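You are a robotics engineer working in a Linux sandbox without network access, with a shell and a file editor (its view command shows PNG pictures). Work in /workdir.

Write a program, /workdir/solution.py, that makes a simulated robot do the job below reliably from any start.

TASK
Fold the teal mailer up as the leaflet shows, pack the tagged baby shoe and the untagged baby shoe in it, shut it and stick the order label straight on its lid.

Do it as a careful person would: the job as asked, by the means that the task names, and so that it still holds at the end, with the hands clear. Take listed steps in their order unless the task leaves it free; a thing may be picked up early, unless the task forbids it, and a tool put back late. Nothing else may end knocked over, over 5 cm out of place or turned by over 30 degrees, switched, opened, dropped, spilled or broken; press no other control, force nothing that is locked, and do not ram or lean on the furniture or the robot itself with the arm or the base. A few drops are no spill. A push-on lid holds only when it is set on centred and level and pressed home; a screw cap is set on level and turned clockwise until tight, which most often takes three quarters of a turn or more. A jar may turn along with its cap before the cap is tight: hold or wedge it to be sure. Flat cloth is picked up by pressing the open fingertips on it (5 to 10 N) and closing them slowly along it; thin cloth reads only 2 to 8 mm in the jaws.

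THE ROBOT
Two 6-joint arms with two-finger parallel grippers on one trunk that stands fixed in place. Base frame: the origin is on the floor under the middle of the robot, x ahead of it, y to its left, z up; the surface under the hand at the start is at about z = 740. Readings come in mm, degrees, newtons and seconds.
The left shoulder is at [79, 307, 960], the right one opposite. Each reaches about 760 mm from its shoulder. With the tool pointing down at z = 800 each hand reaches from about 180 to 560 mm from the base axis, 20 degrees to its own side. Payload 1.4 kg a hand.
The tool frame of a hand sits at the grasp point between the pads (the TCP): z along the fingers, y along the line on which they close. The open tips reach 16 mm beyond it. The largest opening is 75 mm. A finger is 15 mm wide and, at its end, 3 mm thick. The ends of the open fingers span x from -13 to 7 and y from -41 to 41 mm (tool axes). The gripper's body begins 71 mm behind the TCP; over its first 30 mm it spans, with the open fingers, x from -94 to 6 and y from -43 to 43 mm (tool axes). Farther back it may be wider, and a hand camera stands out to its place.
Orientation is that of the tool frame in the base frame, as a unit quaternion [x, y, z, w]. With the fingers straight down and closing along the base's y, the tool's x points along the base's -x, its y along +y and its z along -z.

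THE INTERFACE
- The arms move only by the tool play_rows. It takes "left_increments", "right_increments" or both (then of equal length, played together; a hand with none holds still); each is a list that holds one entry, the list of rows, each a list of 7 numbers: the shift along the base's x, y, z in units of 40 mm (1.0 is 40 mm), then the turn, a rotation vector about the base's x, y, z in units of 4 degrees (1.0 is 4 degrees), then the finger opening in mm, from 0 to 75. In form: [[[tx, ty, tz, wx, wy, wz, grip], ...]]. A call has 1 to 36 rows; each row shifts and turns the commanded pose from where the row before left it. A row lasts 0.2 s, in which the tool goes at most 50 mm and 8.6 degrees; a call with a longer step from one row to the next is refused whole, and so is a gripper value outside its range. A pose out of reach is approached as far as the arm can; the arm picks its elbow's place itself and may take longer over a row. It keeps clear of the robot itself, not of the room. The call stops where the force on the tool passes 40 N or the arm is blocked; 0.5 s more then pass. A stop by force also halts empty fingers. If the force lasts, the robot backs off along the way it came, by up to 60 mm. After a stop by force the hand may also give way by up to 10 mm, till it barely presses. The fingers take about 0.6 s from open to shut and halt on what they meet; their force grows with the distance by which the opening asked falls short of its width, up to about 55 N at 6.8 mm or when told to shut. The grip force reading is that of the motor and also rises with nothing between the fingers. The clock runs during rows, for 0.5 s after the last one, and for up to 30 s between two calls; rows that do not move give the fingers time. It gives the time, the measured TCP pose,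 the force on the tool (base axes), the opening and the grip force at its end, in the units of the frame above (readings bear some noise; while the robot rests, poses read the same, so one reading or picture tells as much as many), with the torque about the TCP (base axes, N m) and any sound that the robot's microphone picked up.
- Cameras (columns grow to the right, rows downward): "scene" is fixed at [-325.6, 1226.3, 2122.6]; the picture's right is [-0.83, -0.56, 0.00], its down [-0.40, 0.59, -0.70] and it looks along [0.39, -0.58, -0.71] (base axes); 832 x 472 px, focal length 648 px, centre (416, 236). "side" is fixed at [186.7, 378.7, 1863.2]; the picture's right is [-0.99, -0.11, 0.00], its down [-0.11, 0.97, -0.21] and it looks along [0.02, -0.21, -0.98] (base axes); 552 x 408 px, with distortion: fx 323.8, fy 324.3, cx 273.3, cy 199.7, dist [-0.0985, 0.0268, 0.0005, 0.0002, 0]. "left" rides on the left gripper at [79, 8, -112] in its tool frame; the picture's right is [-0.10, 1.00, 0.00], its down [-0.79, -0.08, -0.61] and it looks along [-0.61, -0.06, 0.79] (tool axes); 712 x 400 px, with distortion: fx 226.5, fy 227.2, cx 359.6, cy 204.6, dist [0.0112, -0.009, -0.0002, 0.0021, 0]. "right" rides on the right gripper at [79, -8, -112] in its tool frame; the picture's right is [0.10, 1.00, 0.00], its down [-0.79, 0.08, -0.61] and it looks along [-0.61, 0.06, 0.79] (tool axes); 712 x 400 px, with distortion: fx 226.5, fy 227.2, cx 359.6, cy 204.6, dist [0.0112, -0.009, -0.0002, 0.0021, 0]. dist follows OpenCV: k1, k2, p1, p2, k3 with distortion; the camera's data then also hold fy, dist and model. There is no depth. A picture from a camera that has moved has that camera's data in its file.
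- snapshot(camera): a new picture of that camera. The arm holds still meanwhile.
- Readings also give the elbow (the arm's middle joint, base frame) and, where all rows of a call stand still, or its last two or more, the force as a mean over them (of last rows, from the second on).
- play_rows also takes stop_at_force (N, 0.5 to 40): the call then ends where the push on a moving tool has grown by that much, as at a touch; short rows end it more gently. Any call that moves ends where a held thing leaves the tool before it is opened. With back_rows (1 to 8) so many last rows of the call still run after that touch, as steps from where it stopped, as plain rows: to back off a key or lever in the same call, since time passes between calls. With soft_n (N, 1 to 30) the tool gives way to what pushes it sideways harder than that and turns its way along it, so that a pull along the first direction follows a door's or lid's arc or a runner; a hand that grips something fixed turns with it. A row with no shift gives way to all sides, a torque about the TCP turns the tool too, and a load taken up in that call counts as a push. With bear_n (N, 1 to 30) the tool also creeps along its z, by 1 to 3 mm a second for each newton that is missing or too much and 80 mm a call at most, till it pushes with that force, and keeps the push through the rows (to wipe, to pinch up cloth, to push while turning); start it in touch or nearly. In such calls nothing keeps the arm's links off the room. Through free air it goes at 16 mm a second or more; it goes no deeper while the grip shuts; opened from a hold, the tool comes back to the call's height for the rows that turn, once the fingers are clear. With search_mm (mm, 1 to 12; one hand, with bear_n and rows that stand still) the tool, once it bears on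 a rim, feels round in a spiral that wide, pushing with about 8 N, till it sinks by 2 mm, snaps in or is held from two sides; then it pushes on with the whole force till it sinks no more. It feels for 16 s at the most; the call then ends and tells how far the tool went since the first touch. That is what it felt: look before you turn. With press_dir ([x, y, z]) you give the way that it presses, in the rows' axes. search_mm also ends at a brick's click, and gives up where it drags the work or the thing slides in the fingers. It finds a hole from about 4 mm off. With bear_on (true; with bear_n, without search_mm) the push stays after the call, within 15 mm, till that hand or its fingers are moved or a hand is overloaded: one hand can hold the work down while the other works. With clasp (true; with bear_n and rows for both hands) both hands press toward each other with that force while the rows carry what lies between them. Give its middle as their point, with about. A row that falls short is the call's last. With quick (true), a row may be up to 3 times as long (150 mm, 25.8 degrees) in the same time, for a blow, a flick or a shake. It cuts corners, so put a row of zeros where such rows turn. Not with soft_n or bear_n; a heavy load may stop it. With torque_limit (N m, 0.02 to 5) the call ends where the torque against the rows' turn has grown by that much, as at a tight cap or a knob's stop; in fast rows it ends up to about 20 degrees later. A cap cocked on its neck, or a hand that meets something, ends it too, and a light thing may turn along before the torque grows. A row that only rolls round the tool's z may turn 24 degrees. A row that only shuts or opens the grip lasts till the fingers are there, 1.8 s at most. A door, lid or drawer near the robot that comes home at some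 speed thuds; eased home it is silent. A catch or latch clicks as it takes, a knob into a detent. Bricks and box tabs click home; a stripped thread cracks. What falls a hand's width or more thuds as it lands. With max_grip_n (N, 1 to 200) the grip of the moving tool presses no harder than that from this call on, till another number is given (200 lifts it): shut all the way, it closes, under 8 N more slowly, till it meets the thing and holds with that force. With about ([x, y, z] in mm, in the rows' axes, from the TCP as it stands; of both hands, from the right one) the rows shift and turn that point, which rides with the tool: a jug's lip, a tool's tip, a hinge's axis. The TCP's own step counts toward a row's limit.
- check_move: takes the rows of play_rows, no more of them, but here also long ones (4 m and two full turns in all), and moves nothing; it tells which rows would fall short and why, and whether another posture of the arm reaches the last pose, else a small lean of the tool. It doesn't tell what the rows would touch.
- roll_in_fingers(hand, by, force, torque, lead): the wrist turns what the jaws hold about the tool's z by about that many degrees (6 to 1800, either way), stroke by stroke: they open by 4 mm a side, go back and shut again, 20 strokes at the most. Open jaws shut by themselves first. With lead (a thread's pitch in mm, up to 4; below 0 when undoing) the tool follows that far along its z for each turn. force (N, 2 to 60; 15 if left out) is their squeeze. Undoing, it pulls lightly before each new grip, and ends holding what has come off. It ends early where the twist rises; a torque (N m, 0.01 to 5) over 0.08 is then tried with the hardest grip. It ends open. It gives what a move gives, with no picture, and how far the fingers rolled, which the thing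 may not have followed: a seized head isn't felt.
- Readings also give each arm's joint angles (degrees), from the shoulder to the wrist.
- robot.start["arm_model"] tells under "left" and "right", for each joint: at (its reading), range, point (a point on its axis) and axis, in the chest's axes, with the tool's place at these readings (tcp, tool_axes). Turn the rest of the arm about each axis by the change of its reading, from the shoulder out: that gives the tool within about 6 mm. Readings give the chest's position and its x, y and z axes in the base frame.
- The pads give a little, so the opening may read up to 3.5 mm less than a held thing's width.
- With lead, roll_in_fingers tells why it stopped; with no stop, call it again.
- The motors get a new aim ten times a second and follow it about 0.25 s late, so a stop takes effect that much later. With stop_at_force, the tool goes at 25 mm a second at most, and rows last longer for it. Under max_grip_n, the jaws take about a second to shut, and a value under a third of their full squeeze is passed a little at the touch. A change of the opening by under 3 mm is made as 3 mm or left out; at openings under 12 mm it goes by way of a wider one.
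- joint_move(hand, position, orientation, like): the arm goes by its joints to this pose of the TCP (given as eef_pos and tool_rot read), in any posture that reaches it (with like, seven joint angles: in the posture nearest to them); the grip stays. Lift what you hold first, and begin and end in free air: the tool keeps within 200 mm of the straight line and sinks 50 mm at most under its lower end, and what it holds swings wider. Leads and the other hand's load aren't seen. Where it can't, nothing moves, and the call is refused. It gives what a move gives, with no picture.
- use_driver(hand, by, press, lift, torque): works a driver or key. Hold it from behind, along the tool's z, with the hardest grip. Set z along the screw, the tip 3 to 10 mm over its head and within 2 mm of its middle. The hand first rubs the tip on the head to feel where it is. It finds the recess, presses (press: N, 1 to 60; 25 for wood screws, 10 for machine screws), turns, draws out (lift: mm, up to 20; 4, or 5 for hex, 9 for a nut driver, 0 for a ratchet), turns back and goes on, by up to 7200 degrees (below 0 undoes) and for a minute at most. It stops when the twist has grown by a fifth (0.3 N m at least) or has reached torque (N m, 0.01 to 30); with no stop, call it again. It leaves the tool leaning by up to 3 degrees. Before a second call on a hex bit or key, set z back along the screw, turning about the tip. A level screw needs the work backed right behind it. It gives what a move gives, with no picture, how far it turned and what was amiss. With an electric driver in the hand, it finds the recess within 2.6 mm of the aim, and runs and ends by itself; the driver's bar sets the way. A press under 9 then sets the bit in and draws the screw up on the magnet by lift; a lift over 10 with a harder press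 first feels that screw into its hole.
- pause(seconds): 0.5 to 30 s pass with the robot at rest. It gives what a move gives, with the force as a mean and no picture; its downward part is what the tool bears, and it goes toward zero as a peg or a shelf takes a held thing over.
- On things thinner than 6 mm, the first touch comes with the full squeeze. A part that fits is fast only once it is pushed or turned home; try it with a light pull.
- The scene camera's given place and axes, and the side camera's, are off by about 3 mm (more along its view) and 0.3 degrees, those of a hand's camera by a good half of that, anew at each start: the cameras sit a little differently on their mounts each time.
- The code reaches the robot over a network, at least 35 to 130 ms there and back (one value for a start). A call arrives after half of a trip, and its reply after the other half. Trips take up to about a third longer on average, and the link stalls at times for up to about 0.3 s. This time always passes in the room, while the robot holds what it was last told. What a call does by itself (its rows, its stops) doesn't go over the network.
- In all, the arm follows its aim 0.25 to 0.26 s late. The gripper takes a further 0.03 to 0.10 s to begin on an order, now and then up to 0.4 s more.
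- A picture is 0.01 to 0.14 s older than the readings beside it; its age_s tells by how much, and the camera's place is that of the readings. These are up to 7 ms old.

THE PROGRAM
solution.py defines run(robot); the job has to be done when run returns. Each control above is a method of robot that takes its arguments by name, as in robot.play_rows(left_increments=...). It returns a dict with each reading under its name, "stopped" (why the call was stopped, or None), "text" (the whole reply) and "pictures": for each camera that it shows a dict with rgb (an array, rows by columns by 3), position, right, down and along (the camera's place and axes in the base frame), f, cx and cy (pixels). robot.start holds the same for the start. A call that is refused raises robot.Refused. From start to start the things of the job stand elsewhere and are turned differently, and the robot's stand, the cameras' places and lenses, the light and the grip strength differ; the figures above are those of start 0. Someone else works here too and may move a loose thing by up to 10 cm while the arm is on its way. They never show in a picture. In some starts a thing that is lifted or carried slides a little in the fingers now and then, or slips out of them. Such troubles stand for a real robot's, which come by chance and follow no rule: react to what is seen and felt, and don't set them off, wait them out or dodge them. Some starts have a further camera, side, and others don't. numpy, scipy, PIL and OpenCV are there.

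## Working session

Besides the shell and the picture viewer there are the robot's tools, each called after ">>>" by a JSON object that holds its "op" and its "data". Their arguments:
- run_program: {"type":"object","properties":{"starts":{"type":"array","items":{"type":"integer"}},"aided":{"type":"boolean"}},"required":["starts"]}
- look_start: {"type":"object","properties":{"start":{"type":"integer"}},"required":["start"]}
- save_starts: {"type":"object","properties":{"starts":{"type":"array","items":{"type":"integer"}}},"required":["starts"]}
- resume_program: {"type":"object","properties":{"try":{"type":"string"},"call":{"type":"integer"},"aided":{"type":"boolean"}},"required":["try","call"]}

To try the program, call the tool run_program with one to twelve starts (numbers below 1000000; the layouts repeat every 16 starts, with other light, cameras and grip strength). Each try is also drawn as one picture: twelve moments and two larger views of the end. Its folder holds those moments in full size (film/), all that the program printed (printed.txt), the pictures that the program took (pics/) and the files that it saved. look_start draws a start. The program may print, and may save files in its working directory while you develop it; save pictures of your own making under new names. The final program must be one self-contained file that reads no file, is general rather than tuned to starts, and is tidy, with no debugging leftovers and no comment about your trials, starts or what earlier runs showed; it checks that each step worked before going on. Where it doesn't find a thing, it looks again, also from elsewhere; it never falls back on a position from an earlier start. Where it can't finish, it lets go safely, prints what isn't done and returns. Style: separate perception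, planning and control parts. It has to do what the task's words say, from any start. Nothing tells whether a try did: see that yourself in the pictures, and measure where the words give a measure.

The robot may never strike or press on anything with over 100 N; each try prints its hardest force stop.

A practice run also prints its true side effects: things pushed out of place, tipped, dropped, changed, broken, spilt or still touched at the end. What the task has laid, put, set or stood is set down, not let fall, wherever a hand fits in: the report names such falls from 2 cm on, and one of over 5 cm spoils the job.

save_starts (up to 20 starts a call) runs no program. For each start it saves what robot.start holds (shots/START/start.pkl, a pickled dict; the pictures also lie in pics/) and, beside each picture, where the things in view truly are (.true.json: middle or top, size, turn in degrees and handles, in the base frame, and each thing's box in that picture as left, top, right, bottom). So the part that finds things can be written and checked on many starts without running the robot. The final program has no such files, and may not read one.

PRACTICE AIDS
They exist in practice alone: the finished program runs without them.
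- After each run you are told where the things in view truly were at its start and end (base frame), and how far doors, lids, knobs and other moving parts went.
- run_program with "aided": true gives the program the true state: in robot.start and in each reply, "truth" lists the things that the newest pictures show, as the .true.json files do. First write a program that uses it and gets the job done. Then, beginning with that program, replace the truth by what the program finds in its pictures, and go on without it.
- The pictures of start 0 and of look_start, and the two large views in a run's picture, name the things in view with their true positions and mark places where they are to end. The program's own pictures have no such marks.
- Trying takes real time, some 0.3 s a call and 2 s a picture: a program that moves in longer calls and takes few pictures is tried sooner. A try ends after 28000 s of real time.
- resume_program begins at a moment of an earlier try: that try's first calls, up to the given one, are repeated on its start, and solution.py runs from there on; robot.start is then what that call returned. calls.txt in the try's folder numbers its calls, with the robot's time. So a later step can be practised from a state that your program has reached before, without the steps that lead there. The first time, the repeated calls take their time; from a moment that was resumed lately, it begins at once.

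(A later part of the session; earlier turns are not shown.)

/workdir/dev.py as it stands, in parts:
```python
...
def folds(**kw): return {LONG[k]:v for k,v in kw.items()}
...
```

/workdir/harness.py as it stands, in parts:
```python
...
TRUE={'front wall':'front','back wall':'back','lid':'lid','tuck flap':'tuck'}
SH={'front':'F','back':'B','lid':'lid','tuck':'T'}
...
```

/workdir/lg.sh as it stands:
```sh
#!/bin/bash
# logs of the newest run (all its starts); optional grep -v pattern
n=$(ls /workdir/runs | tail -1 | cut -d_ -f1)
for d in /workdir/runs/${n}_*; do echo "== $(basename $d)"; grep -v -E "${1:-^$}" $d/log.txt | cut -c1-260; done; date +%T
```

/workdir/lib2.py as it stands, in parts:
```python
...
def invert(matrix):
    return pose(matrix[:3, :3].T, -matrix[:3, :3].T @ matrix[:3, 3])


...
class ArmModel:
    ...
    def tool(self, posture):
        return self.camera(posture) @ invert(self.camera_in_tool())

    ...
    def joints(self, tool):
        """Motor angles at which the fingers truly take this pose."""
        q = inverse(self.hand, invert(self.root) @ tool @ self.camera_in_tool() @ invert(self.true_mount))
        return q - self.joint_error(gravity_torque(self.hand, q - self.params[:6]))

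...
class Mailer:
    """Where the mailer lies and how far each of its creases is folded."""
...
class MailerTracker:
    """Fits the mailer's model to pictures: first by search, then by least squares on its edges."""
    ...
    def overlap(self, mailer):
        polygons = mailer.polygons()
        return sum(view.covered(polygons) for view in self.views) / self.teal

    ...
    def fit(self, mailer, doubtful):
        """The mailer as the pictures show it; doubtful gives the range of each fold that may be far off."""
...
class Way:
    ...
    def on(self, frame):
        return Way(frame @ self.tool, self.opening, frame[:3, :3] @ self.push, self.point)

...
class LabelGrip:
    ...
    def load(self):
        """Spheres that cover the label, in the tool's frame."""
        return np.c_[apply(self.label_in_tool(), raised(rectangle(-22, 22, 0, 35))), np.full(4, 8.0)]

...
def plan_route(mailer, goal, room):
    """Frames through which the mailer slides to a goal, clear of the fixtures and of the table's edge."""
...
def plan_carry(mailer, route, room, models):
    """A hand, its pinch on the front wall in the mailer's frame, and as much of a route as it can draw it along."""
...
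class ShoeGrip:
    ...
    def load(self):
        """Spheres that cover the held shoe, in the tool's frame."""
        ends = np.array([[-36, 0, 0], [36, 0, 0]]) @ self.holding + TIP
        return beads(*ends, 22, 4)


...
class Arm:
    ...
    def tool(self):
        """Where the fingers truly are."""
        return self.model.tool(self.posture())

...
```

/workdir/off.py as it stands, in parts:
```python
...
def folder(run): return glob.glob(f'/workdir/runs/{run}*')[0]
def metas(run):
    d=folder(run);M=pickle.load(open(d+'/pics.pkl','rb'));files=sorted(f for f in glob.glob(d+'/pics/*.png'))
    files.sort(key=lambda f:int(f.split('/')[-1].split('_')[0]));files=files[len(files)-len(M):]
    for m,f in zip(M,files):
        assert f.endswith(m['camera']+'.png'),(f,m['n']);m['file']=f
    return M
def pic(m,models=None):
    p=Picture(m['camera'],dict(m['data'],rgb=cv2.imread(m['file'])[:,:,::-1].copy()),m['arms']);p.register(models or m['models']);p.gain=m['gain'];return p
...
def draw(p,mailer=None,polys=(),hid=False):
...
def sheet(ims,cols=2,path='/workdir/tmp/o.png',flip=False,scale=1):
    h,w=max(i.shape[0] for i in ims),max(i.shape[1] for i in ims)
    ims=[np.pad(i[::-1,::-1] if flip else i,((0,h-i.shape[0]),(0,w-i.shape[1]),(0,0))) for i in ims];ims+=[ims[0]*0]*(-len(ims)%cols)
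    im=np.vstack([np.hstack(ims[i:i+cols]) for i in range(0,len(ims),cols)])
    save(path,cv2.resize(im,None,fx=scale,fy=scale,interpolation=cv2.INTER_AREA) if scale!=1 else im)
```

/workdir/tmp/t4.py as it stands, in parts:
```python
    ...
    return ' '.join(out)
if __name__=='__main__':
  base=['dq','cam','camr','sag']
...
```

```bash
cd /workdir && ./lg.sh "^  look.*ov0\.(9|8)[0-9]\]  0" | cut -c1-200
```

```text
== 080_start10
STEP 0 call 0 t=0 cpu=0 find the mailer
STEP 1 call 0 t=0 cpu=0 calibrate the arms
  calib views 12 misfit 0.60 (294,139,-88) true (299,138,-88) [array([-2.3,  2.2,  1.6]), array([ 5.2, -2. , -1.9])]
STEP 2 call 34 t=54 cpu=3 survey the table
  room: front 144.0 leaflet 630.0 label (444,-164,-120) shoes (240,440,96) (376,404,144) | true (379,407,150) (237,446,-88) (446,-164,-117) (482,-183,-117)
STEP 3 call 47 t=73 cpu=4 choose a place for the blank
  stances (370,60,2)=0 left None
STEP 4 call 47 t=73 cpu=5 lay the blank ready
STEP 5 call 86 t=157 cpu=10 calibrate the arms again
  calib views 14 misfit 1.06 (350,68,-3) true (355,67,-2) [array([-3.1,  2.4,  1.7]), array([ 5.2, -1.8, -1.7])]
STEP 6 call 126 t=220 cpu=14 fold the front wall
STEP 7 call 145 t=265 cpu=17 fold the first lid wing
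  look 152 l (351,67,-3) mv 0/0 err(2,0,-0) tilt 0  [n106 ov0.77]  0.3s
  look 157 l (351,68,-2) mv 0/0 err(0,1,0) tilt 0 Rw=11/10 [n104 ov0.77]  0.3s
  look 162 l (352,67,-3) mv 1/0 err(1,0,0) tilt 0 Rw=24/23 [n105 ov0.77]  0.4s
  look 165 l (350,67,-2) mv 2/0 err(-1,0,0) tilt 0 Rw=89/89 [n165 ov0.74]  0.3s
STEP 8 call 165 t=312 cpu=20 fold the second lid wing
STEP 9 call 175 t=336 cpu=21 fold the tuck flap
STEP 10 call 185 t=362 cpu=23 fold the back wall
  ! 194 stopped in row 1 (right hand): the force on the tool passed its limit at 40 N (the readings are from after the stop); the commanded pose is now the measured one [] [0.2, -0.3, 0.6] [1.1, 0.6, 
  pinch the wing 0.9
>> Trouble trying to fold the back wall: a move was cut short (stopped in row 1 (right hand): the force on the tool passed its limit at 40 N (the readings are from after the stop); the commanded pose 
  pinch the wing 1.2
STEP 11 call 213 t=420 cpu=26 choose places for the box
  stances (370,60,2)=0 (340,85,-83)=12 (380,180,-90)=0 (360,155,-90)=0 left None
STEP 12 call 213 t=420 cpu=28 turn the mailer
  pinch the front wall 0.9
STEP 13 call 224 t=446 cpu=30 fold the right front ear
  pinch the ear 1.2
STEP 14 call 238 t=478 cpu=32 fold the right back ear
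  look 240 r (331,80,-85) mv 1/0 err(0,-0,1) tilt 0  [n221 ov0.78]  0.3s
  pinch the ear 0.9
STEP 15 call 247 t=498 cpu=33 fold the left front ear
  pinch the front wall 1.2
  pinch the ear 0.9
STEP 16 call 272 t=551 cpu=35 fold the left back ear
  look 274 l (374,183,-89) mv 1/0 err(-2,-1,0) tilt 0  [n262 ov0.78]  0.3s
  pinch the ear 0.9
STEP 17 call 281 t=572 cpu=36 raise the right outer wall
  pinch the front wall 1.2
>> Trouble trying to raise the right outer wall: the edge slips off the finger.
  look 325 rl (354,150,-90) mv 1/0 err(-0,-1,1) tilt 0 Ro=0/0 Rt=-5/-0 Ri=5/0 [n566 ov0.96]  1.0s
>> Trouble trying to raise the right outer wall: the edge slips off the finger.
GAVE UP
END call 352 t=719 cpu=44
== 080_start11
STEP 0 call 0 t=0 cpu=0 find the mailer
STEP 1 call 0 t=0 cpu=0 calibrate the arms
  calib views 12 misfit 0.59 (424,-8,-56) true (422,-5,-56) [array([-2.6, -0.7, -1.1]), array([ 2.3,  0.7, -0.6])]
STEP 2 call 34 t=56 cpu=3 survey the table
  room: front 244.0 leaflet 726.0 label (392,-436,-60) shoes (448,296,108) (572,216,174) | true (582,214,176) (454,298,-72) (395,-436,-67) (433,-421,-67)
STEP 3 call 47 t=75 cpu=4 choose a place for the blank
  stances (435,-20,7)=2 left None
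STEP 4 call 47 t=75 cpu=5 lay the blank ready
STEP 5 call 84 t=151 cpu=10 calibrate the arms again
  calib views 14 misfit 1.22 (442,-18,6) true (440,-13,7) [array([-2.8, -0.6, -0.8]), array([ 2.4,  0.6, -0.6])]
STEP 6 call 124 t=220 cpu=14 fold the front wall
STEP 7 call 143 t=264 cpu=17 fold the first lid wing
STEP 8 call 163 t=312 cpu=19 fold the second lid wing
STEP 9 call 178 t=347 cpu=21 fold the tuck flap
STEP 10 call 188 t=373 cpu=23 fold the back wall
  pinch the wing 1.2
STEP 11 call 203 t=403 cpu=25 choose places for the box
  stances (435,-20,7)=2 (380,0,-90)=0 left None
STEP 12 call 203 t=403 cpu=25 turn the mailer
  pinch the front wall 0.0
>> Trouble trying to turn the mailer: the front wall is not between the fingers.
>> Trouble trying to turn the mailer: the mailer was not where it had been.
GAVE UP
END call 217 t=439 cpu=28
== 080_start2
STEP 0 call 0 t=0 cpu=0 find the mailer
STEP 1 call 0 t=0 cpu=0 calibrate the arms
  calib views 12 misfit 0.56 (320,5,-89) true (313,7,-89) [array([-1.2,  2. , -0.1]), array([-2.2,  1.5, -4.9])]
STEP 2 call 34 t=58 cpu=3 survey the table
  room: front 200.0 leaflet 650.0 label (476,-316,-96) shoes (324,356,114) (460,228,144) | true (465,233,157) (325,361,-68) (478,-315,-97) (518,-319,-97)
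STEP 3 call 47 t=77 cpu=4 choose a place for the blank
  stances (380,0,0)=0 left None
STEP 4 call 47 t=77 cpu=5 lay the blank ready
STEP 5 call 89 t=167 cpu=12 calibrate the arms again
  calib views 14 misfit 1.29 (381,9,-1) true (375,10,-1) [array([-0.9,  2. , -0. ]), array([-2.1,  1.4, -5. ])]
STEP 6 call 129 t=236 cpu=16 fold the front wall
STEP 7 call 148 t=282 cpu=19 fold the first lid wing
  look 163 l (381,8,-0) mv 3/0 err(0,-1,0) tilt 0 Rw=90/90 [n156 ov0.78]  0.4s
STEP 8 call 163 t=318 cpu=21 fold the second lid wing
STEP 9 call 178 t=355 cpu=23 fold the tuck flap
STEP 10 call 188 t=381 cpu=24 fold the back wall
  ! 198 stopped in row 1 (right hand): the force on the tool passed its limit at 40 N (the readings are from after the stop); the commanded pose is now the measured one [] [-0.9, -0.1, 2.6] [-0.5, 1.1
  pinch the wing 1.2
>> Trouble trying to fold the back wall: a move was cut short (stopped in row 1 (right hand): the force on the tool passed its limit at 40 N (the readings are from after the stop); the commanded pose 
  ! 211 stopped in row 1 (right hand): the force on the tool passed its limit at 40 N (the readings are from after the stop); the commanded pose is now the measured one [] [-1.0, -0.4, 0.9] [-0.2, -0.
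  pinch the wing 1.2
>> Trouble trying to fold the back wall: a move was cut short (stopped in row 1 (right hand): the force on the tool passed its limit at 40 N (the readings are from after the stop); the commanded pose 
GAVE UP
END call 215 t=441 cpu=28
== 080_start3
STEP 0 call 0 t=0 cpu=0 find the mailer
STEP 1 call 0 t=0 cpu=0 calibrate the arms
  calib views 12 misfit 0.47 (427,-50,-87) true (431,-43,-87) [array([-0.7, -0.6,  4.4]), array([ 1.7,  1.2, -4.9])]
STEP 2 call 34 t=51 cpu=2 survey the table
  room: front 284.0 leaflet 778.0 label (544,-432,-45) shoes (428,252,84) (608,196,126) | true (428,251,87) (608,196,-59) (535,-435,-55) (568,-412,-55)
STEP 3 call 47 t=70 cpu=4 choose a place for the blank
  stances (380,0,0)=0 left None
STEP 4 call 47 t=70 cpu=4 lay the blank ready
  ! 53 stopped in row 2 (left hand): the held thing left the tool; the commanded pose is now the measured one [] [2.0, 0.6, -0.1] [0.6, -0.8, 1.8] take_stance:2297/clear_shoes:2306/put_shoe:2487/trave
>> Trouble trying to lay the blank ready: the shoe has slipped out.
  look 89 lr (439,-14,-57) mv 37/14 err(-0,1,0) tilt 0  [n328 ov0.97]  1.1s
  look 105 lr (384,8,-2) mv 9/2 err(0,0,0) tilt 0  [n246 ov0.96]  1.0s
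STEP 5 call 106 t=195 cpu=14 calibrate the arms again
  calib views 14 misfit 0.98 (388,9,-2) true (388,15,-2) [array([-1. , -0.6,  4.4]), array([ 1.7,  1.2, -4.9])]
STEP 6 call 146 t=266 cpu=18 fold the front wall
STEP 7 call 165 t=311 cpu=21 fold the first lid wing
  look 169 lr (389,7,-2) mv 7/0 err(0,-0,0) tilt 0 Rw=-1/0 [n111 ov0.96]  1.1s
STEP 8 call 185 t=358 cpu=23 fold the second lid wing
STEP 9 call 195 t=381 cpu=24 fold the tuck flap
STEP 10 call 210 t=417 cpu=26 fold the back wall
  look 214 lr (389,11,-2) mv 2/0 err(0,1,-0) tilt 0 F=81/73 B=1/-0 lid=-0/0 [n363 ov0.92]  1.4s
  pinch the wing 1.1
STEP 11 call 223 t=444 cpu=29 choose places for the box
  stances (380,0,0)=0 (395,-5,-90)=0 left None
STEP 12 call 223 t=444 cpu=29 turn the mailer
  pinch the front wall 1.1
STEP 13 call 233 t=465 cpu=30 fold the right front ear
  pinch the ear 1.0
STEP 14 call 247 t=497 cpu=32 fold the right back ear
  pinch the ear 1.0
STEP 15 call 256 t=518 cpu=33 fold the left front ear
  pinch the ear 1.0
STEP 16 call 270 t=546 cpu=35 fold the left back ear
  pinch the ear 1.0
STEP 17 call 279 t=567 cpu=36 raise the right outer wall
  pinch the inner wall 0.8
STEP 18 call 307 t=624 cpu=39 raise the left outer wall
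  pinch the inner wall 1.0
STEP 19 call 330 t=670 cpu=41 lock the right side
  pinch the front wall 1.3
>> Trouble trying to lock the right side: the tabs did not click into their slots.
>> Trouble trying to lock the right side: the mailer was not where it had been.
GAVE UP
END call 370 t=763 cpu=44
== 080_start4
STEP 0 call 0 t=0 cpu=0 find the mailer
STEP 1 call 0 t=0 cpu=0 calibrate the arms
  calib views 12 misfit 0.92 (325,-55,8) true (338,-56,8) [array([4.3, 0.3, 1.8]), array([ 1.6, -0. ,  1.7])]
STEP 2 call 34 t=54 cpu=3 survey the table
  room: front 136.0 leaflet 614.0 label (284,-412,-63) shoes (324,384,42) (456,388,174) | true (460,390,174) (327,384,-139) (281,-413,-64) (317,-394,-64)
STEP 3 call 47 t=72 cpu=4 choose a place for the blank
  stances (365,0,0)=0 left None
STEP 4 call 47 t=72 cpu=5 lay the blank ready
STEP 5 call 54 t=89 cpu=7 calibrate the arms again
  calib views 14 misfit 1.09 (374,1,1) true (388,0,0) [array([4.3, 0.3, 1.9]), array([ 2.5, -0.1,  1.7])]
STEP 6 call 94 t=155 cpu=10 fold the front wall
STEP 7 call 107 t=187 cpu=12 fold the first lid wing
STEP 8 call 122 t=223 cpu=15 fold the second lid wing
STEP 9 call 142 t=270 cpu=17 fold the tuck flap
STEP 10 call 152 t=295 cpu=19 fold the back wall
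  look 156 lr (375,-1,-1) mv 2/0 err(-1,-0,-1) tilt 0 B=0/-0 lid=-0/0 [n446 ov0.93]  1.4s
  ! 162 stopped in row 1 (right hand): the force on the tool passed its limit at 40 N (the readings are from after the stop); the commanded pose is now the measured one [] [-0.1, -0.5, 0.7] [0.2, 0.3,
  pinch the wing 1.1
>> Trouble trying to fold the back wall: a move was cut short (stopped in row 1 (right hand): the force on the tool passed its limit at 40 N (the readings are from after the stop); the commanded pose 
  ! 177 stopped in row 1 (right hand): the force on the tool passed its limit at 40 N (the readings are from after the stop); the commanded pose is now the measured one [] [0.0, -0.7, 1.5] [-0.2, 0.4,
  pinch the wing 1.1
>> Trouble trying to fold the back wall: a move was cut short (stopped in row 1 (right hand): the force on the tool passed its limit at 40 N (the readings are from after the stop); the commanded pose 
GAVE UP
END call 181 t=356 cpu=23
== 080_start5
STEP 0 call 0 t=0 cpu=0 find the mailer
STEP 1 call 0 t=0 cpu=0 calibrate the arms
  calib views 12 misfit 0.56 (451,158,-136) true (458,158,-136) [array([ 2.8, -0.4, -0.2]), array([2.1, 0.4, 1.2])]
STEP 2 call 34 t=53 cpu=3 survey the table
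  room: front 284.0 leaflet 778.0 label (552,-224,-81) shoes (400,432,36) (592,396,156) | true (596,391,159) (397,425,43) (552,-224,-81) (592,-217,-81)
STEP 3 call 47 t=72 cpu=4 choose a place for the blank
  stances (360,170,-180)=0 right None
STEP 4 call 47 t=72 cpu=5 lay the blank ready
STEP 5 call 63 t=107 cpu=9 calibrate the arms again
  calib views 14 misfit 1.30 (359,166,-179) true (368,166,-178) [array([ 3.1, -0.4, -0.3]), array([2.4, 0.3, 1.4])]
STEP 6 call 103 t=170 cpu=12 fold the front wall
STEP 7 call 122 t=211 cpu=15 fold the first lid wing
  look 126 rl (359,167,-179) mv 7/0 err(-1,0,1) tilt 0 Lw=0/0 [n126 ov0.96]  1.4s
STEP 8 call 137 t=248 cpu=18 fold the second lid wing
STEP 9 call 147 t=271 cpu=20 fold the tuck flap
STEP 10 call 157 t=296 cpu=21 fold the back wall
  pinch the wing 1.0
STEP 11 call 170 t=323 cpu=23 choose places for the box
  stances (360,170,-180)=0 (380,0,-90)=0 right None
STEP 12 call 170 t=323 cpu=23 turn the mailer
  pinch the front wall 1.0
  pinch the front wall 1.2
STEP 13 call 190 t=364 cpu=25 fold the right front ear
  pinch the ear 1.0
STEP 14 call 204 t=396 cpu=27 fold the right back ear
  pinch the ear 1.0
STEP 15 call 213 t=417 cpu=28 fold the left front ear
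  pinch the ear 1.0
STEP 16 call 227 t=445 cpu=30 fold the left back ear
  pinch the ear 1.0
STEP 17 call 236 t=466 cpu=31 raise the right outer wall
  pinch the inner wall 0.9
STEP 18 call 264 t=523 cpu=34 raise the left outer wall
  pinch the inner wall 0.9
STEP 19 call 292 t=579 cpu=37 lock the right side
  pinch the front wall 0.0
>> Trouble trying to lock the right side: the front wall is not between the fingers.
>> Trouble trying to lock the right side: the mailer was not where it had been.
GAVE UP
END call 309 t=630 cpu=39
== 080_start6
STEP 0 call 0 t=0 cpu=0 find the mailer
STEP 1 call 0 t=0 cpu=0 calibrate the arms
  calib views 12 misfit 0.56 (492,19,180) true (483,19,179) [array([-1.2, -0.2,  0.6]), array([-3.1,  0.5,  0. ])]
STEP 2 call 34 t=54 cpu=3 survey the table
  room: front 300.0 leaflet 750.0 label (556,-368,-120) shoes (608,320,54) (428,212,66) | true (430,212,-115) (618,319,-126) (562,-368,-114) (598,-385,-114)
STEP 3 call 47 t=72 cpu=4 choose a place for the blank
  stances (370,25,-180)=0 right None
STEP 4 call 47 t=72 cpu=5 lay the blank ready
STEP 5 call 66 t=111 cpu=7 calibrate the arms again
  calib views 13 misfit 0.69 (375,24,180) true (364,25,180) [array([-1.7, -0.1,  0.6]), array([-3.5,  0.5, -0. ])]
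STEP 6 call 106 t=180 cpu=11 fold the front wall
STEP 7 call 125 t=223 cpu=14 fold the first lid wing
  look 129 rl (376,26,179) mv 7/0 err(-1,-1,1) tilt 0 Lw=-1/0 [n114 ov0.94]  1.2s
STEP 8 call 140 t=259 cpu=16 fold the second lid wing
STEP 9 call 150 t=282 cpu=18 fold the tuck flap
STEP 10 call 160 t=308 cpu=19 fold the back wall
  pinch the wing 1.1
STEP 11 call 174 t=336 cpu=22 choose places for the box
  stances (370,25,-180)=0 (380,0,-90)=0 right None
STEP 12 call 174 t=336 cpu=22 turn the mailer
  pinch the front wall 1.1
STEP 13 call 184 t=357 cpu=23 fold the right front ear
  pinch the ear 1.1
STEP 14 call 198 t=388 cpu=25 fold the right back ear
  pinch the ear 1.1
STEP 15 call 207 t=408 cpu=26 fold the left front ear
  pinch the ear 1.1
STEP 16 call 221 t=437 cpu=27 fold the left back ear
  pinch the ear 1.1
STEP 17 call 230 t=457 cpu=28 raise the right outer wall
  pinch the inner wall 0.9
STEP 18 call 258 t=513 cpu=31 raise the left outer wall
  pinch the inner wall 1.1
STEP 19 call 286 t=570 cpu=35 lock the right side
  pinch the front wall 1.1
  look 304 r (374,1,-92) mv 2/0 err(1,1,1) tilt 0 Lfe=76/83 Lbe=75/86 Lo=35/22 Lt=10/19 Li=15/6 Rt=11/22 Ri=16/6 [n387 ov0.79]  0.4s
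>> Trouble trying to lock the right side: the tabs did not click into their slots.
>> Trouble trying to lock the right side: the mailer was not where it had been.
GAVE UP
END call 327 t=666 cpu=38
== 080_start7
STEP 0 call 0 t=0 cpu=0 find the mailer
STEP 1 call 0 t=0 cpu=0 calibrate the arms
  calib views 12 misfit 0.55 (507,177,-170) true (508,173,-170) [array([ 2.9,  0.9, -1.9]), array([-1.6,  1.1, -1.5])]
STEP 2 call 34 t=53 cpu=2 survey the table
  room: front 192.0 leaflet 646.0 label (472,-360,-72) shoes (404,476,6) (432,336,144) | true (435,339,142) (397,475,12) (471,-359,-78) (510,-349,-78)
STEP 3 call 47 t=71 cpu=4 choose a place for the blank
  stances (380,75,-180)=0 right None
STEP 4 call 47 t=71 cpu=4 lay the blank ready
STEP 5 call 74 t=128 cpu=9 calibrate the arms again
  calib views 14 misfit 1.11 (388,71,179) true (390,69,178) [array([ 3. ,  0.9, -1.9]), array([-1.9,  1.1, -1.3])]
STEP 6 call 114 t=188 cpu=13 fold the front wall
STEP 7 call 133 t=228 cpu=16 fold the first lid wing
  look 140 r (390,70,179) mv 2/0 err(-1,0,0) tilt 0  [n94 ov0.77]  0.3s
  look 145 r (390,70,179) mv 0/0 err(-1,0,0) tilt 0 Lw=14/13 [n94 ov0.77]  0.3s
  look 148 r (391,69,179) mv 1/0 err(-1,1,-0) tilt 0 Lw=84/91 [n152 ov0.76]  0.5s
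STEP 8 call 148 t=264 cpu=18 fold the second lid wing
STEP 9 call 163 t=299 cpu=20 fold the tuck flap
STEP 10 call 178 t=334 cpu=22 fold the back wall
  pinch the wing 1.2
STEP 11 call 194 t=364 cpu=24 choose places for the box
  stances (380,75,-180)=0 (380,0,-90)=0 right None
STEP 12 call 194 t=364 cpu=24 turn the mailer
  pinch the front wall 0.0
>> Trouble trying to turn the mailer: the front wall is not between the fingers.
>> Trouble trying to turn the mailer: the mailer was not where it had been.
GAVE UP
END call 208 t=402 cpu=27
21:01:08
```

```bash
cd /workdir && for d in runs/080_*; do echo $d; grep -E "STEP|look" $d/log.txt | awk '/^STEP/{s=$2; if(s>=6&&s<=10||s>=17&&s<=18)printf "\n  %s:",s} /look/{if(s>=6&&s<=10||s>=17&&s<=18){o="";for(i=8;i<=NF;i++) if($i~/=/) o=o $i ","; printf " %s",o}}'; echo; done | cut -c1-330
```

```text
runs/080_start10

  6: F=0/0,  F=10/10, F=20/19, F=72/73,
  7: Rw=2/0,  Rw=11/10, Rw=24/23, Rw=89/89,
  8: Lw=2/0, Lw=12/10, Lw=89/88,
  9: T=-1/0, T=15/12, T=89/88,
  10: B=-0/-0,lid=1/0,  B=0/-0,lid=-0/-0,  B=56/56,lid=-59/-61,
  17:   Ro=1/0,Rt=-1/-0,Ri=-1/0,  Rt=-3/0,Ri=3/0, Rt=-3/0,Ri=3/0, Rt=-6/-0,Ri=6/0, Rt=-4/-0,Ri=5/0, Ro=0/0,Rt=-5/-0,Ri=5/0, Ri=5/0, Rt=2/0,Ri=-1/0, Rt=-5/0,Ri=7/0, Rt=-5/0,Ri=7/0, Rt=-5/0,Ri=7/0,
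runs/080_start11

  6: F=-0/0,  F=12/10, F=18/17, F=73/73,
  7: Rw=-1/0,  Rw=12/10, Rw=22/21, Rw=92/91,
  8: Lw=-0/0, Lw=8/9, Lw=20/19, Lw=87/89,
  9: T=-4/0, T=15/12, T=90/89,
  10: B=1/-0,lid=-1/0,  B=56/57,lid=-60,
runs/080_start2

  6: F=0/0,  F=11/10, F=22/21, F=76/74,Lfe=0/-5,
  7: Rw=1/0,  Rw=14/13, Rw=90/90,
  8: Lw=1/0, Lw=8/7, Lw=15/15, Lw=88/88,
  9: T=1/0, T=14/12, T=90/89,
  10: B=1/-0,lid=-0/0,Lfe=0/-5,Rfe=0/-5, Lfe=0/-5,Rfe=0/-5, B=0/0,lid=0/-0,Lfe=0/-5,Rfe=0/-5, Lfe=0/-5,Rfe=0/-5,
runs/080_start3

  6: F=1/0,  F=12/10, F=20/19, F=82/73,
  7: Rw=-1/0,  Rw=10/9, Rw=22/21, Rw=90/90,
  8: Lw=-1/0, Lw=20/21, Lw=89/88,
  9: T=-4/0, T=11/11, T=22/22, T=89/89,
  10: F=81/73,B=1/-0,lid=-0/0, F=80/73, F=79/73,B=56/56,lid=-58,
  17: Ro=-1/-0,Rt=-1/-0,Ri=-0/0,  Rt=-1/3,Ri=8/3, Rt=4/5,Ri=7/5, Rt=8/7,Ri=8/6, Ro=35/34,Rt=11/20,Ri=16/9,
  18: Lo=1/1,Lt=0/-0,Li=1/0,Rt=12/20,Ri=17/9, Rt=12/20,Ri=17/9, Lt=-2/4,Li=10/3,Rt=12/20,Ri=17/9, Lt=8/7,Li=5/5,Rt=12/20,Ri=17/9, Lo=35/34,Lt=10/19,Li=15/8,Rt=12/20,Ri=17/9,
runs/080_start4

  6: F=0/0,  F=14/10, F=72/72,
  7: Rw=-2/0,  Rw=14/12, Rw=90/90,
  8: Lw=-0/0, Lw=1/1, Lw=9/9, Lw=20/20, Lw=86/88,
  9: T=2/0, T=13/11, T=89/88,
  10: B=0/-0,lid=-0/0,  B=1/-0,lid=-1/0, 
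runs/080_start5

  6: F=-1/0,  F=11/9, F=20/20, F=81/73,
  7: Lw=0/0,  Lw=14/12, F=81/73,Lw=93/92,
  8: Rw=3/0, Rw=18/16, F=81/73,Rw=88/88,
  9: F=81/73,T=0/0, F=81/73,T=12/11, F=80/73,T=90/89,
  10: B=0/-0,lid=-0/0,  B=57/56,lid=-61,
  17: Ro=1/-0,Rt=-1/-0,Ri=-0/0,  Rt=-2/4,Ri=7/1, Rt=1/7,Ri=8/4, Rt=6/10,Ri=9/4, Ro=36,Rt=10/21,Ri=15/6,
  18: Lo=0/1,Lt=0/-0,Li=0/0,Rt=10/21,Ri=15/6, Rt=10/21,Ri=15/6, Lt=2/4,Li=5/2,Rt=10/21,Ri=15/6, Lt=4/6,Li=7/4,Rt=10/21,Ri=15/6, Lt=5/8,Li=8/4,Rt=10/21,Ri=15/6, Lo=34/31,Lt=11/23,Li=16/8,Rt=10/21,Ri=15/6,
runs/080_start6

  6: F=-1/0,  F=11/11, F=22/22, F=81/73,
  7: Lw=-1/0,  Lw=13/12, Lw=83/90,
  8: Lw=83/90,Rw=3/0, Lw=83/90,Rw=22/21, Rw=90/88,
  9: T=-0/0, T=12/12, T=88/88,
  10: F=79/73,B=-0/-0,lid=0/0, F=79/73, F=78/73,B=56/56,lid=-60,
  17: Ro=0/-0,Rt=-1/-0,Ri=-1/1,  Rt=-3/4,Ri=6/2, Rt=1/6,Ri=8/4, Rt=5/9,Ri=8/4, Ro=34/33,Rt=10/22,Ri=15/6,
  18: Lo=2/1,Lt=-2/-0,Li=1/0,Rt=11/22,Ri=16/6, Rt=11/22,Ri=16/6, Lt=-3/3,Li=7/2,Rt=11/22,Ri=16/6, Lt=-1/6,Li=9/4,Rt=11/22,Ri=16/6, Lt=4/9,Li=8/5,Rt=11/22,Ri=16/6, Lo=35/35,Lt=10/19,Li=15/6,Rt=11/22,Ri=16/6,
runs/080_start7

  6: F=-0/0,  F=7/10, F=19/20, F=73/74,
  7: Lw=-1/0,  Lw=14/13, Lw=84/91,
  8: Lw=84/91,Rw=0/0, Lw=84/91,Rw=10/9, Lw=85/91,Rw=24/23, Rw=89/88,
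  9: T=1/0, T=11/10, T=20/20, T=90/89,
  10: B=1/-0,lid=-1/0,  B=56/56,lid=-60,
```

```bash
cd /workdir && for s in 11 7; do awk '/^STEP 12/{p=1} p' runs/080_start$s/log.txt | cut -c1-220; done; awk '/^STEP 19/{p=1} p' runs/080_start5/log.txt | cut -c1-250;awk '/^STEP 19/{p=1} p' runs/080_start3/log.txt | cut -c1-250; cat > tmp/v.py <<'EOF'
import sys;sys.path[:0]=['/workdir']
from off import *
def view(items,cols=2,scale=1,model=True,crop=None):
    ims=[]
    for run,ns in items:
        M=metas(run)
        for m in M:
            if m['n'] in ns:
                p=pic(m);im=draw(p,Mailer(*m['mailer']) if model and m['mailer'] else None)
                if m['camera']!='scene': im=im[::-1,::-1].copy()
                cv2.putText(im,f"{run} {m['n']} {m['camera']}",(5,15),0,.5,(255,0,0),1);ims.append(im)
    sheet(ims,cols,scale=scale)
if __name__=='__main__':
    a=sys.argv[1:];model='-n' not in a;a=[x for x in a if x!='-n']
    view([(x.split(':')[0],list(map(int,x.split(':')[1].split(',')))) for x in a],model=model)
EOF
```

```text
STEP 12 call 203 t=403 cpu=25 turn the mailer
  look 207 l (445,-18,5) mv 1/1 err(0,1,0) tilt 0  [n317 ov0.97]  0.3s
  pinch the front wall 0.0
>> Trouble trying to turn the mailer: the front wall is not between the fingers.
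  look 214 l (443,-36,13) mv 19/8 err(-7,3,-1) tilt 0 F=73/57 [n171 ov0.96]  0.6s
>> Trouble trying to turn the mailer: the mailer was not where it had been.
GAVE UP
END call 217 t=439 cpu=28
STEP 12 call 194 t=364 cpu=24 turn the mailer
  look 198 r (388,67,179) mv 3/1 err(3,1,-0) tilt 0  [n247 ov0.96]  0.4s
  pinch the front wall 0.0
>> Trouble trying to turn the mailer: the front wall is not between the fingers.
  look 205 r (393,82,171) mv 16/9 err(3,3,-0) tilt 0  [n226 ov0.97]  0.5s
>> Trouble trying to turn the mailer: the mailer was not where it had been.
GAVE UP
END call 208 t=402 cpu=27
STEP 19 call 292 t=579 cpu=37 lock the right side
  look 297 r (376,0,-91) mv 1/0 err(-1,2,1) tilt 0 Lt=11/23 Rt=10/21 Ri=15/6 [n402 ov0.94]  0.3s
  pinch the front wall 0.0
>> Trouble trying to lock the right side: the front wall is not between the fingers.
  look 305 r (413,10,-85) mv 38/6 err(-1,2,1) tilt 0 F=67/46 Lt=10/23 Li=15/8 Rt=10/21 Ri=15/6 [n303 ov0.89]  0.5s
>> Trouble trying to lock the right side: the mailer was not where it had been.
GAVE UP
END call 309 t=630 cpu=39
STEP 19 call 330 t=670 cpu=41 lock the right side
  look 334 r (391,-4,-90) mv 2/0 err(-2,0,-0) tilt 0 Lt=10/19 Li=15/8 Rt=12/20 Ri=17/9 [n403 ov0.97]  0.3s
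  pinch the front wall 1.3
  look 338 l (396,-3,-90) mv 4/0 err(2,1,-1) tilt 0 B=52 Lfe=77/83 Lo=35/26 Lt=10/19 Li=15/8 Rfe=75/82 Ro=32/25 Rt=12/20 Ri=17/9 [n370 ov0.91]  0.4s
  look 347 r (395,-2,-90) mv 1/0 err(1,-0,-1) tilt 0 Lbe=75/87 Lo=33/23 Lt=10/19 Li=15/8 Rt=11/20 Ri=17/9 [n439 ov0.82]  0.5s
>> Trouble trying to lock the right side: the tabs did not click into their slots.
  look 366 r (400,1,-103) mv 5/14 err(0,7,-14) tilt 0 F=89/74 Lo=33/25 Lt=10/19 Li=15/8 Ro=46/21 Rt=42/20 Ri=48/9 [n34 ov0.80]  0.4s
>> Trouble trying to lock the right side: the mailer was not where it had been.
GAVE UP
END call 370 t=763 cpu=44
```

```bash
cd /workdir && python3 tmp/v.py 080_start11:207 080_start7:198 080_start5:297 080_start3:338,347 080_start10:325 && ls runs/080_start11/film
```

```text
00_0s.png
01_31s.png
02_51s.png
03_75s.png
04_93s.png
05_122s.png
06_150s.png
07_191s.png
08_239s.png
09_310s.png
10_372s.png
11_439s.png
```

View /workdir/tmp/o.png

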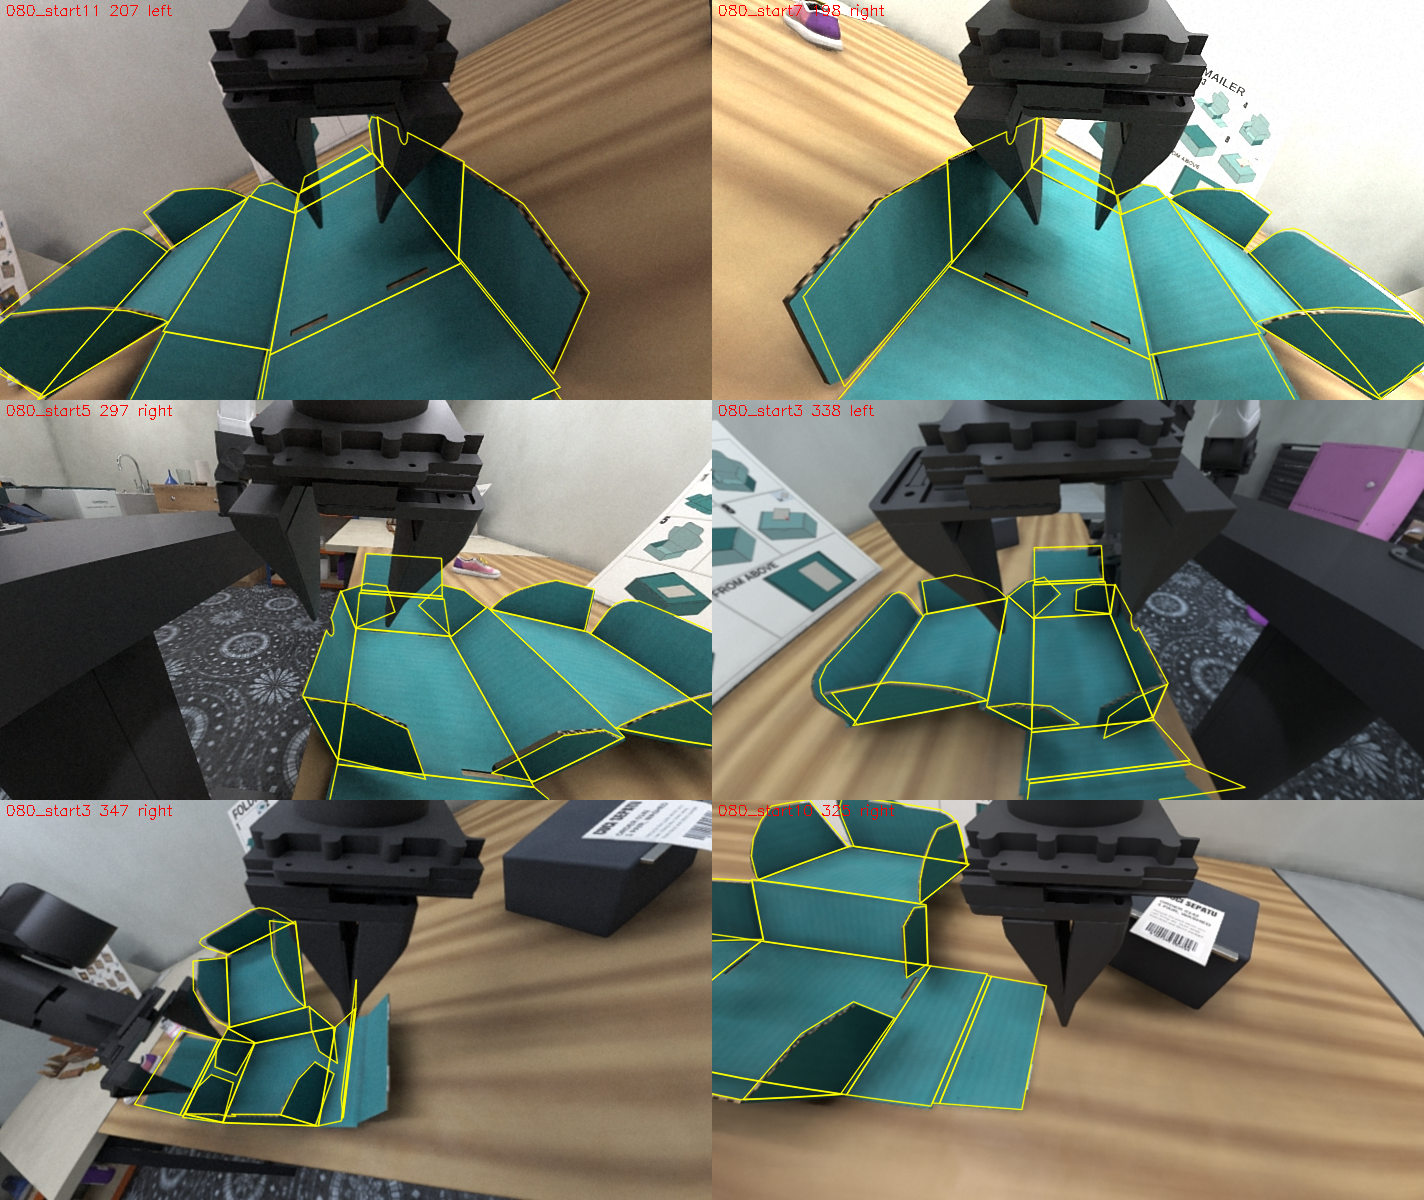

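```bash
cd /workdir && cat > tmp/t.py <<'EOF'
import sys;sys.path[:0]=['/workdir','/workdir/tmp']
from off import *
for run,n in (('080_start11',207),('080_start7',198),('080_start3',227),('080_start6',178)):
    d,_=pickle.load(open(folder(run)+'/ck_12.pkl','rb'))
    m=d['mailer'];rig=d['rig'];st=d['stances']['right front ear']
    route=plan_route(m,st.frame,d['room']);h,a,fr=plan_carry(m,route,d['room'],rig.models)
    print(run,h,m.folds['front'],a.tool[:3,3],'z',a.tool[:3,2].round(2),'y',a.tool[:3,1].round(2),'q',rig.models[h].joints(a.on(m.frame).tool))
    for M in metas(run):
        if M['n']==n:
            T=invert(m.frame)@M['models'][h].tool(M['arms'][h][0]);print('   at',T[:3,3],T[:3,2].round(2),M['arms'][h][1])
EOF
python3 tmp/t.py
```

```text
080_start11 left 72.1584492182048 [-25.  -74.3  40. ] z [ 0.6  0.1 -0.8] y [0.  1.  0.2] q [ 53.1  72.6  36.7  61.8 124.6  53.5]
   at [-54.7 -22.   48.8] [ 0.5  0.4 -0.8] 36.0
080_start7 right 72.99650577677252 [ 25.  -73.7  40. ] z [-0.6  0.1 -0.8] y [ 0.  -1.  -0.2] q [ 61.   73.1  35.3  63.8 123.5  58. ]
   at [ 50.  -19.2  45.5] [-0.5  0.3 -0.8] 36.1
080_start3 left 79.26520195935841 [-25.  -69.5  40. ] z [ 0.3  0.1 -0.9] y [0.  1.  0.1] q [ 52.2  53.4  72.   47.5 109.5  43.9]
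   at [-26.9 -65.5 104.5] [ 0.3  0.1 -0.9] 36.1
080_start6 right 78.28415250887934 [ 25.  -70.1  40. ] z [-0.3  0.1 -0.9] y [ 0.  -1.  -0.1] q [ 56.3  61.1  56.7  60.1 109.4  55.3]
   at [ 26.1 -70.  104.2] [-0.3  0.1 -0.9] 36.1
```

```bash
cd /workdir && grep -h "F=8[12]/73" runs/080_start3/log.txt runs/080_start5/log.txt | head -2 | cut -c1-120; grep "Lw=8[34]/9" runs/080_start6/log.txt | head -1;  cat > tmp/rl.py <<'EOF'
"""re-run a look offline: rl.py run n ..."""
import sys;sys.path[:0]=['/workdir','/workdir/tmp']
from off import *
from harness import TRUE,SH
def group(run,n):
    M=metas(run);g=[m for m in M if m.get('group')==n-1];return g
def tf(g):
    return {TRUE[t['name'][12:]]:t['now'] for m in g for t in m['truth'] or [] if 'now' in t}
def relook(run,n,doubt=None):
    g=group(run,n);P=[pic(m) for m in g];tr=MailerTracker(P);before=Mailer(*g[0]['mailer']);d=doubt or g[0]['doubtful'] or {}
    m,k=tr.fit(before,d);return g,P,tr,before,m,k
if __name__=='__main__':
    ims=[]
    for a in sys.argv[1:]:
        run,n=a.split(':');g,P,tr,b,m,k=relook(run,int(n));T=tf(g)
        print(a,k,round(tr.overlap(m),2),{SH[x]:(round(m.folds[x]),T.get(x)) for x in SH if abs(m.folds[x])>3})
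        ims+=[draw(p,m)[::-1,::-1].copy() for p in P]
    sheet(ims)
EOF
python3 tmp/rl.py 080_start3:165 080_start6:140
```

```text
  look 165 r (387,1,-2) mv 8/1 err(-0,-8,0) tilt 0 F=82/73 [n66 ov0.96]  0.4s
  look 214 lr (389,11,-2) mv 2/0 err(0,1,-0) tilt 0 F=81/73 B=1/-0 lid=-0/0 [n363 ov0.92]  1.4s
  look 140 r (376,25,179) mv 1/0 err(-1,1,1) tilt 0 Lw=83/90 [n93 ov0.81]  0.5s
080_start3:165 66 0.96 {'F': (82, 73.0)}
080_start6:140 93 0.81 {'F': (81, None), 'Lw': (83, 90.1)}
```

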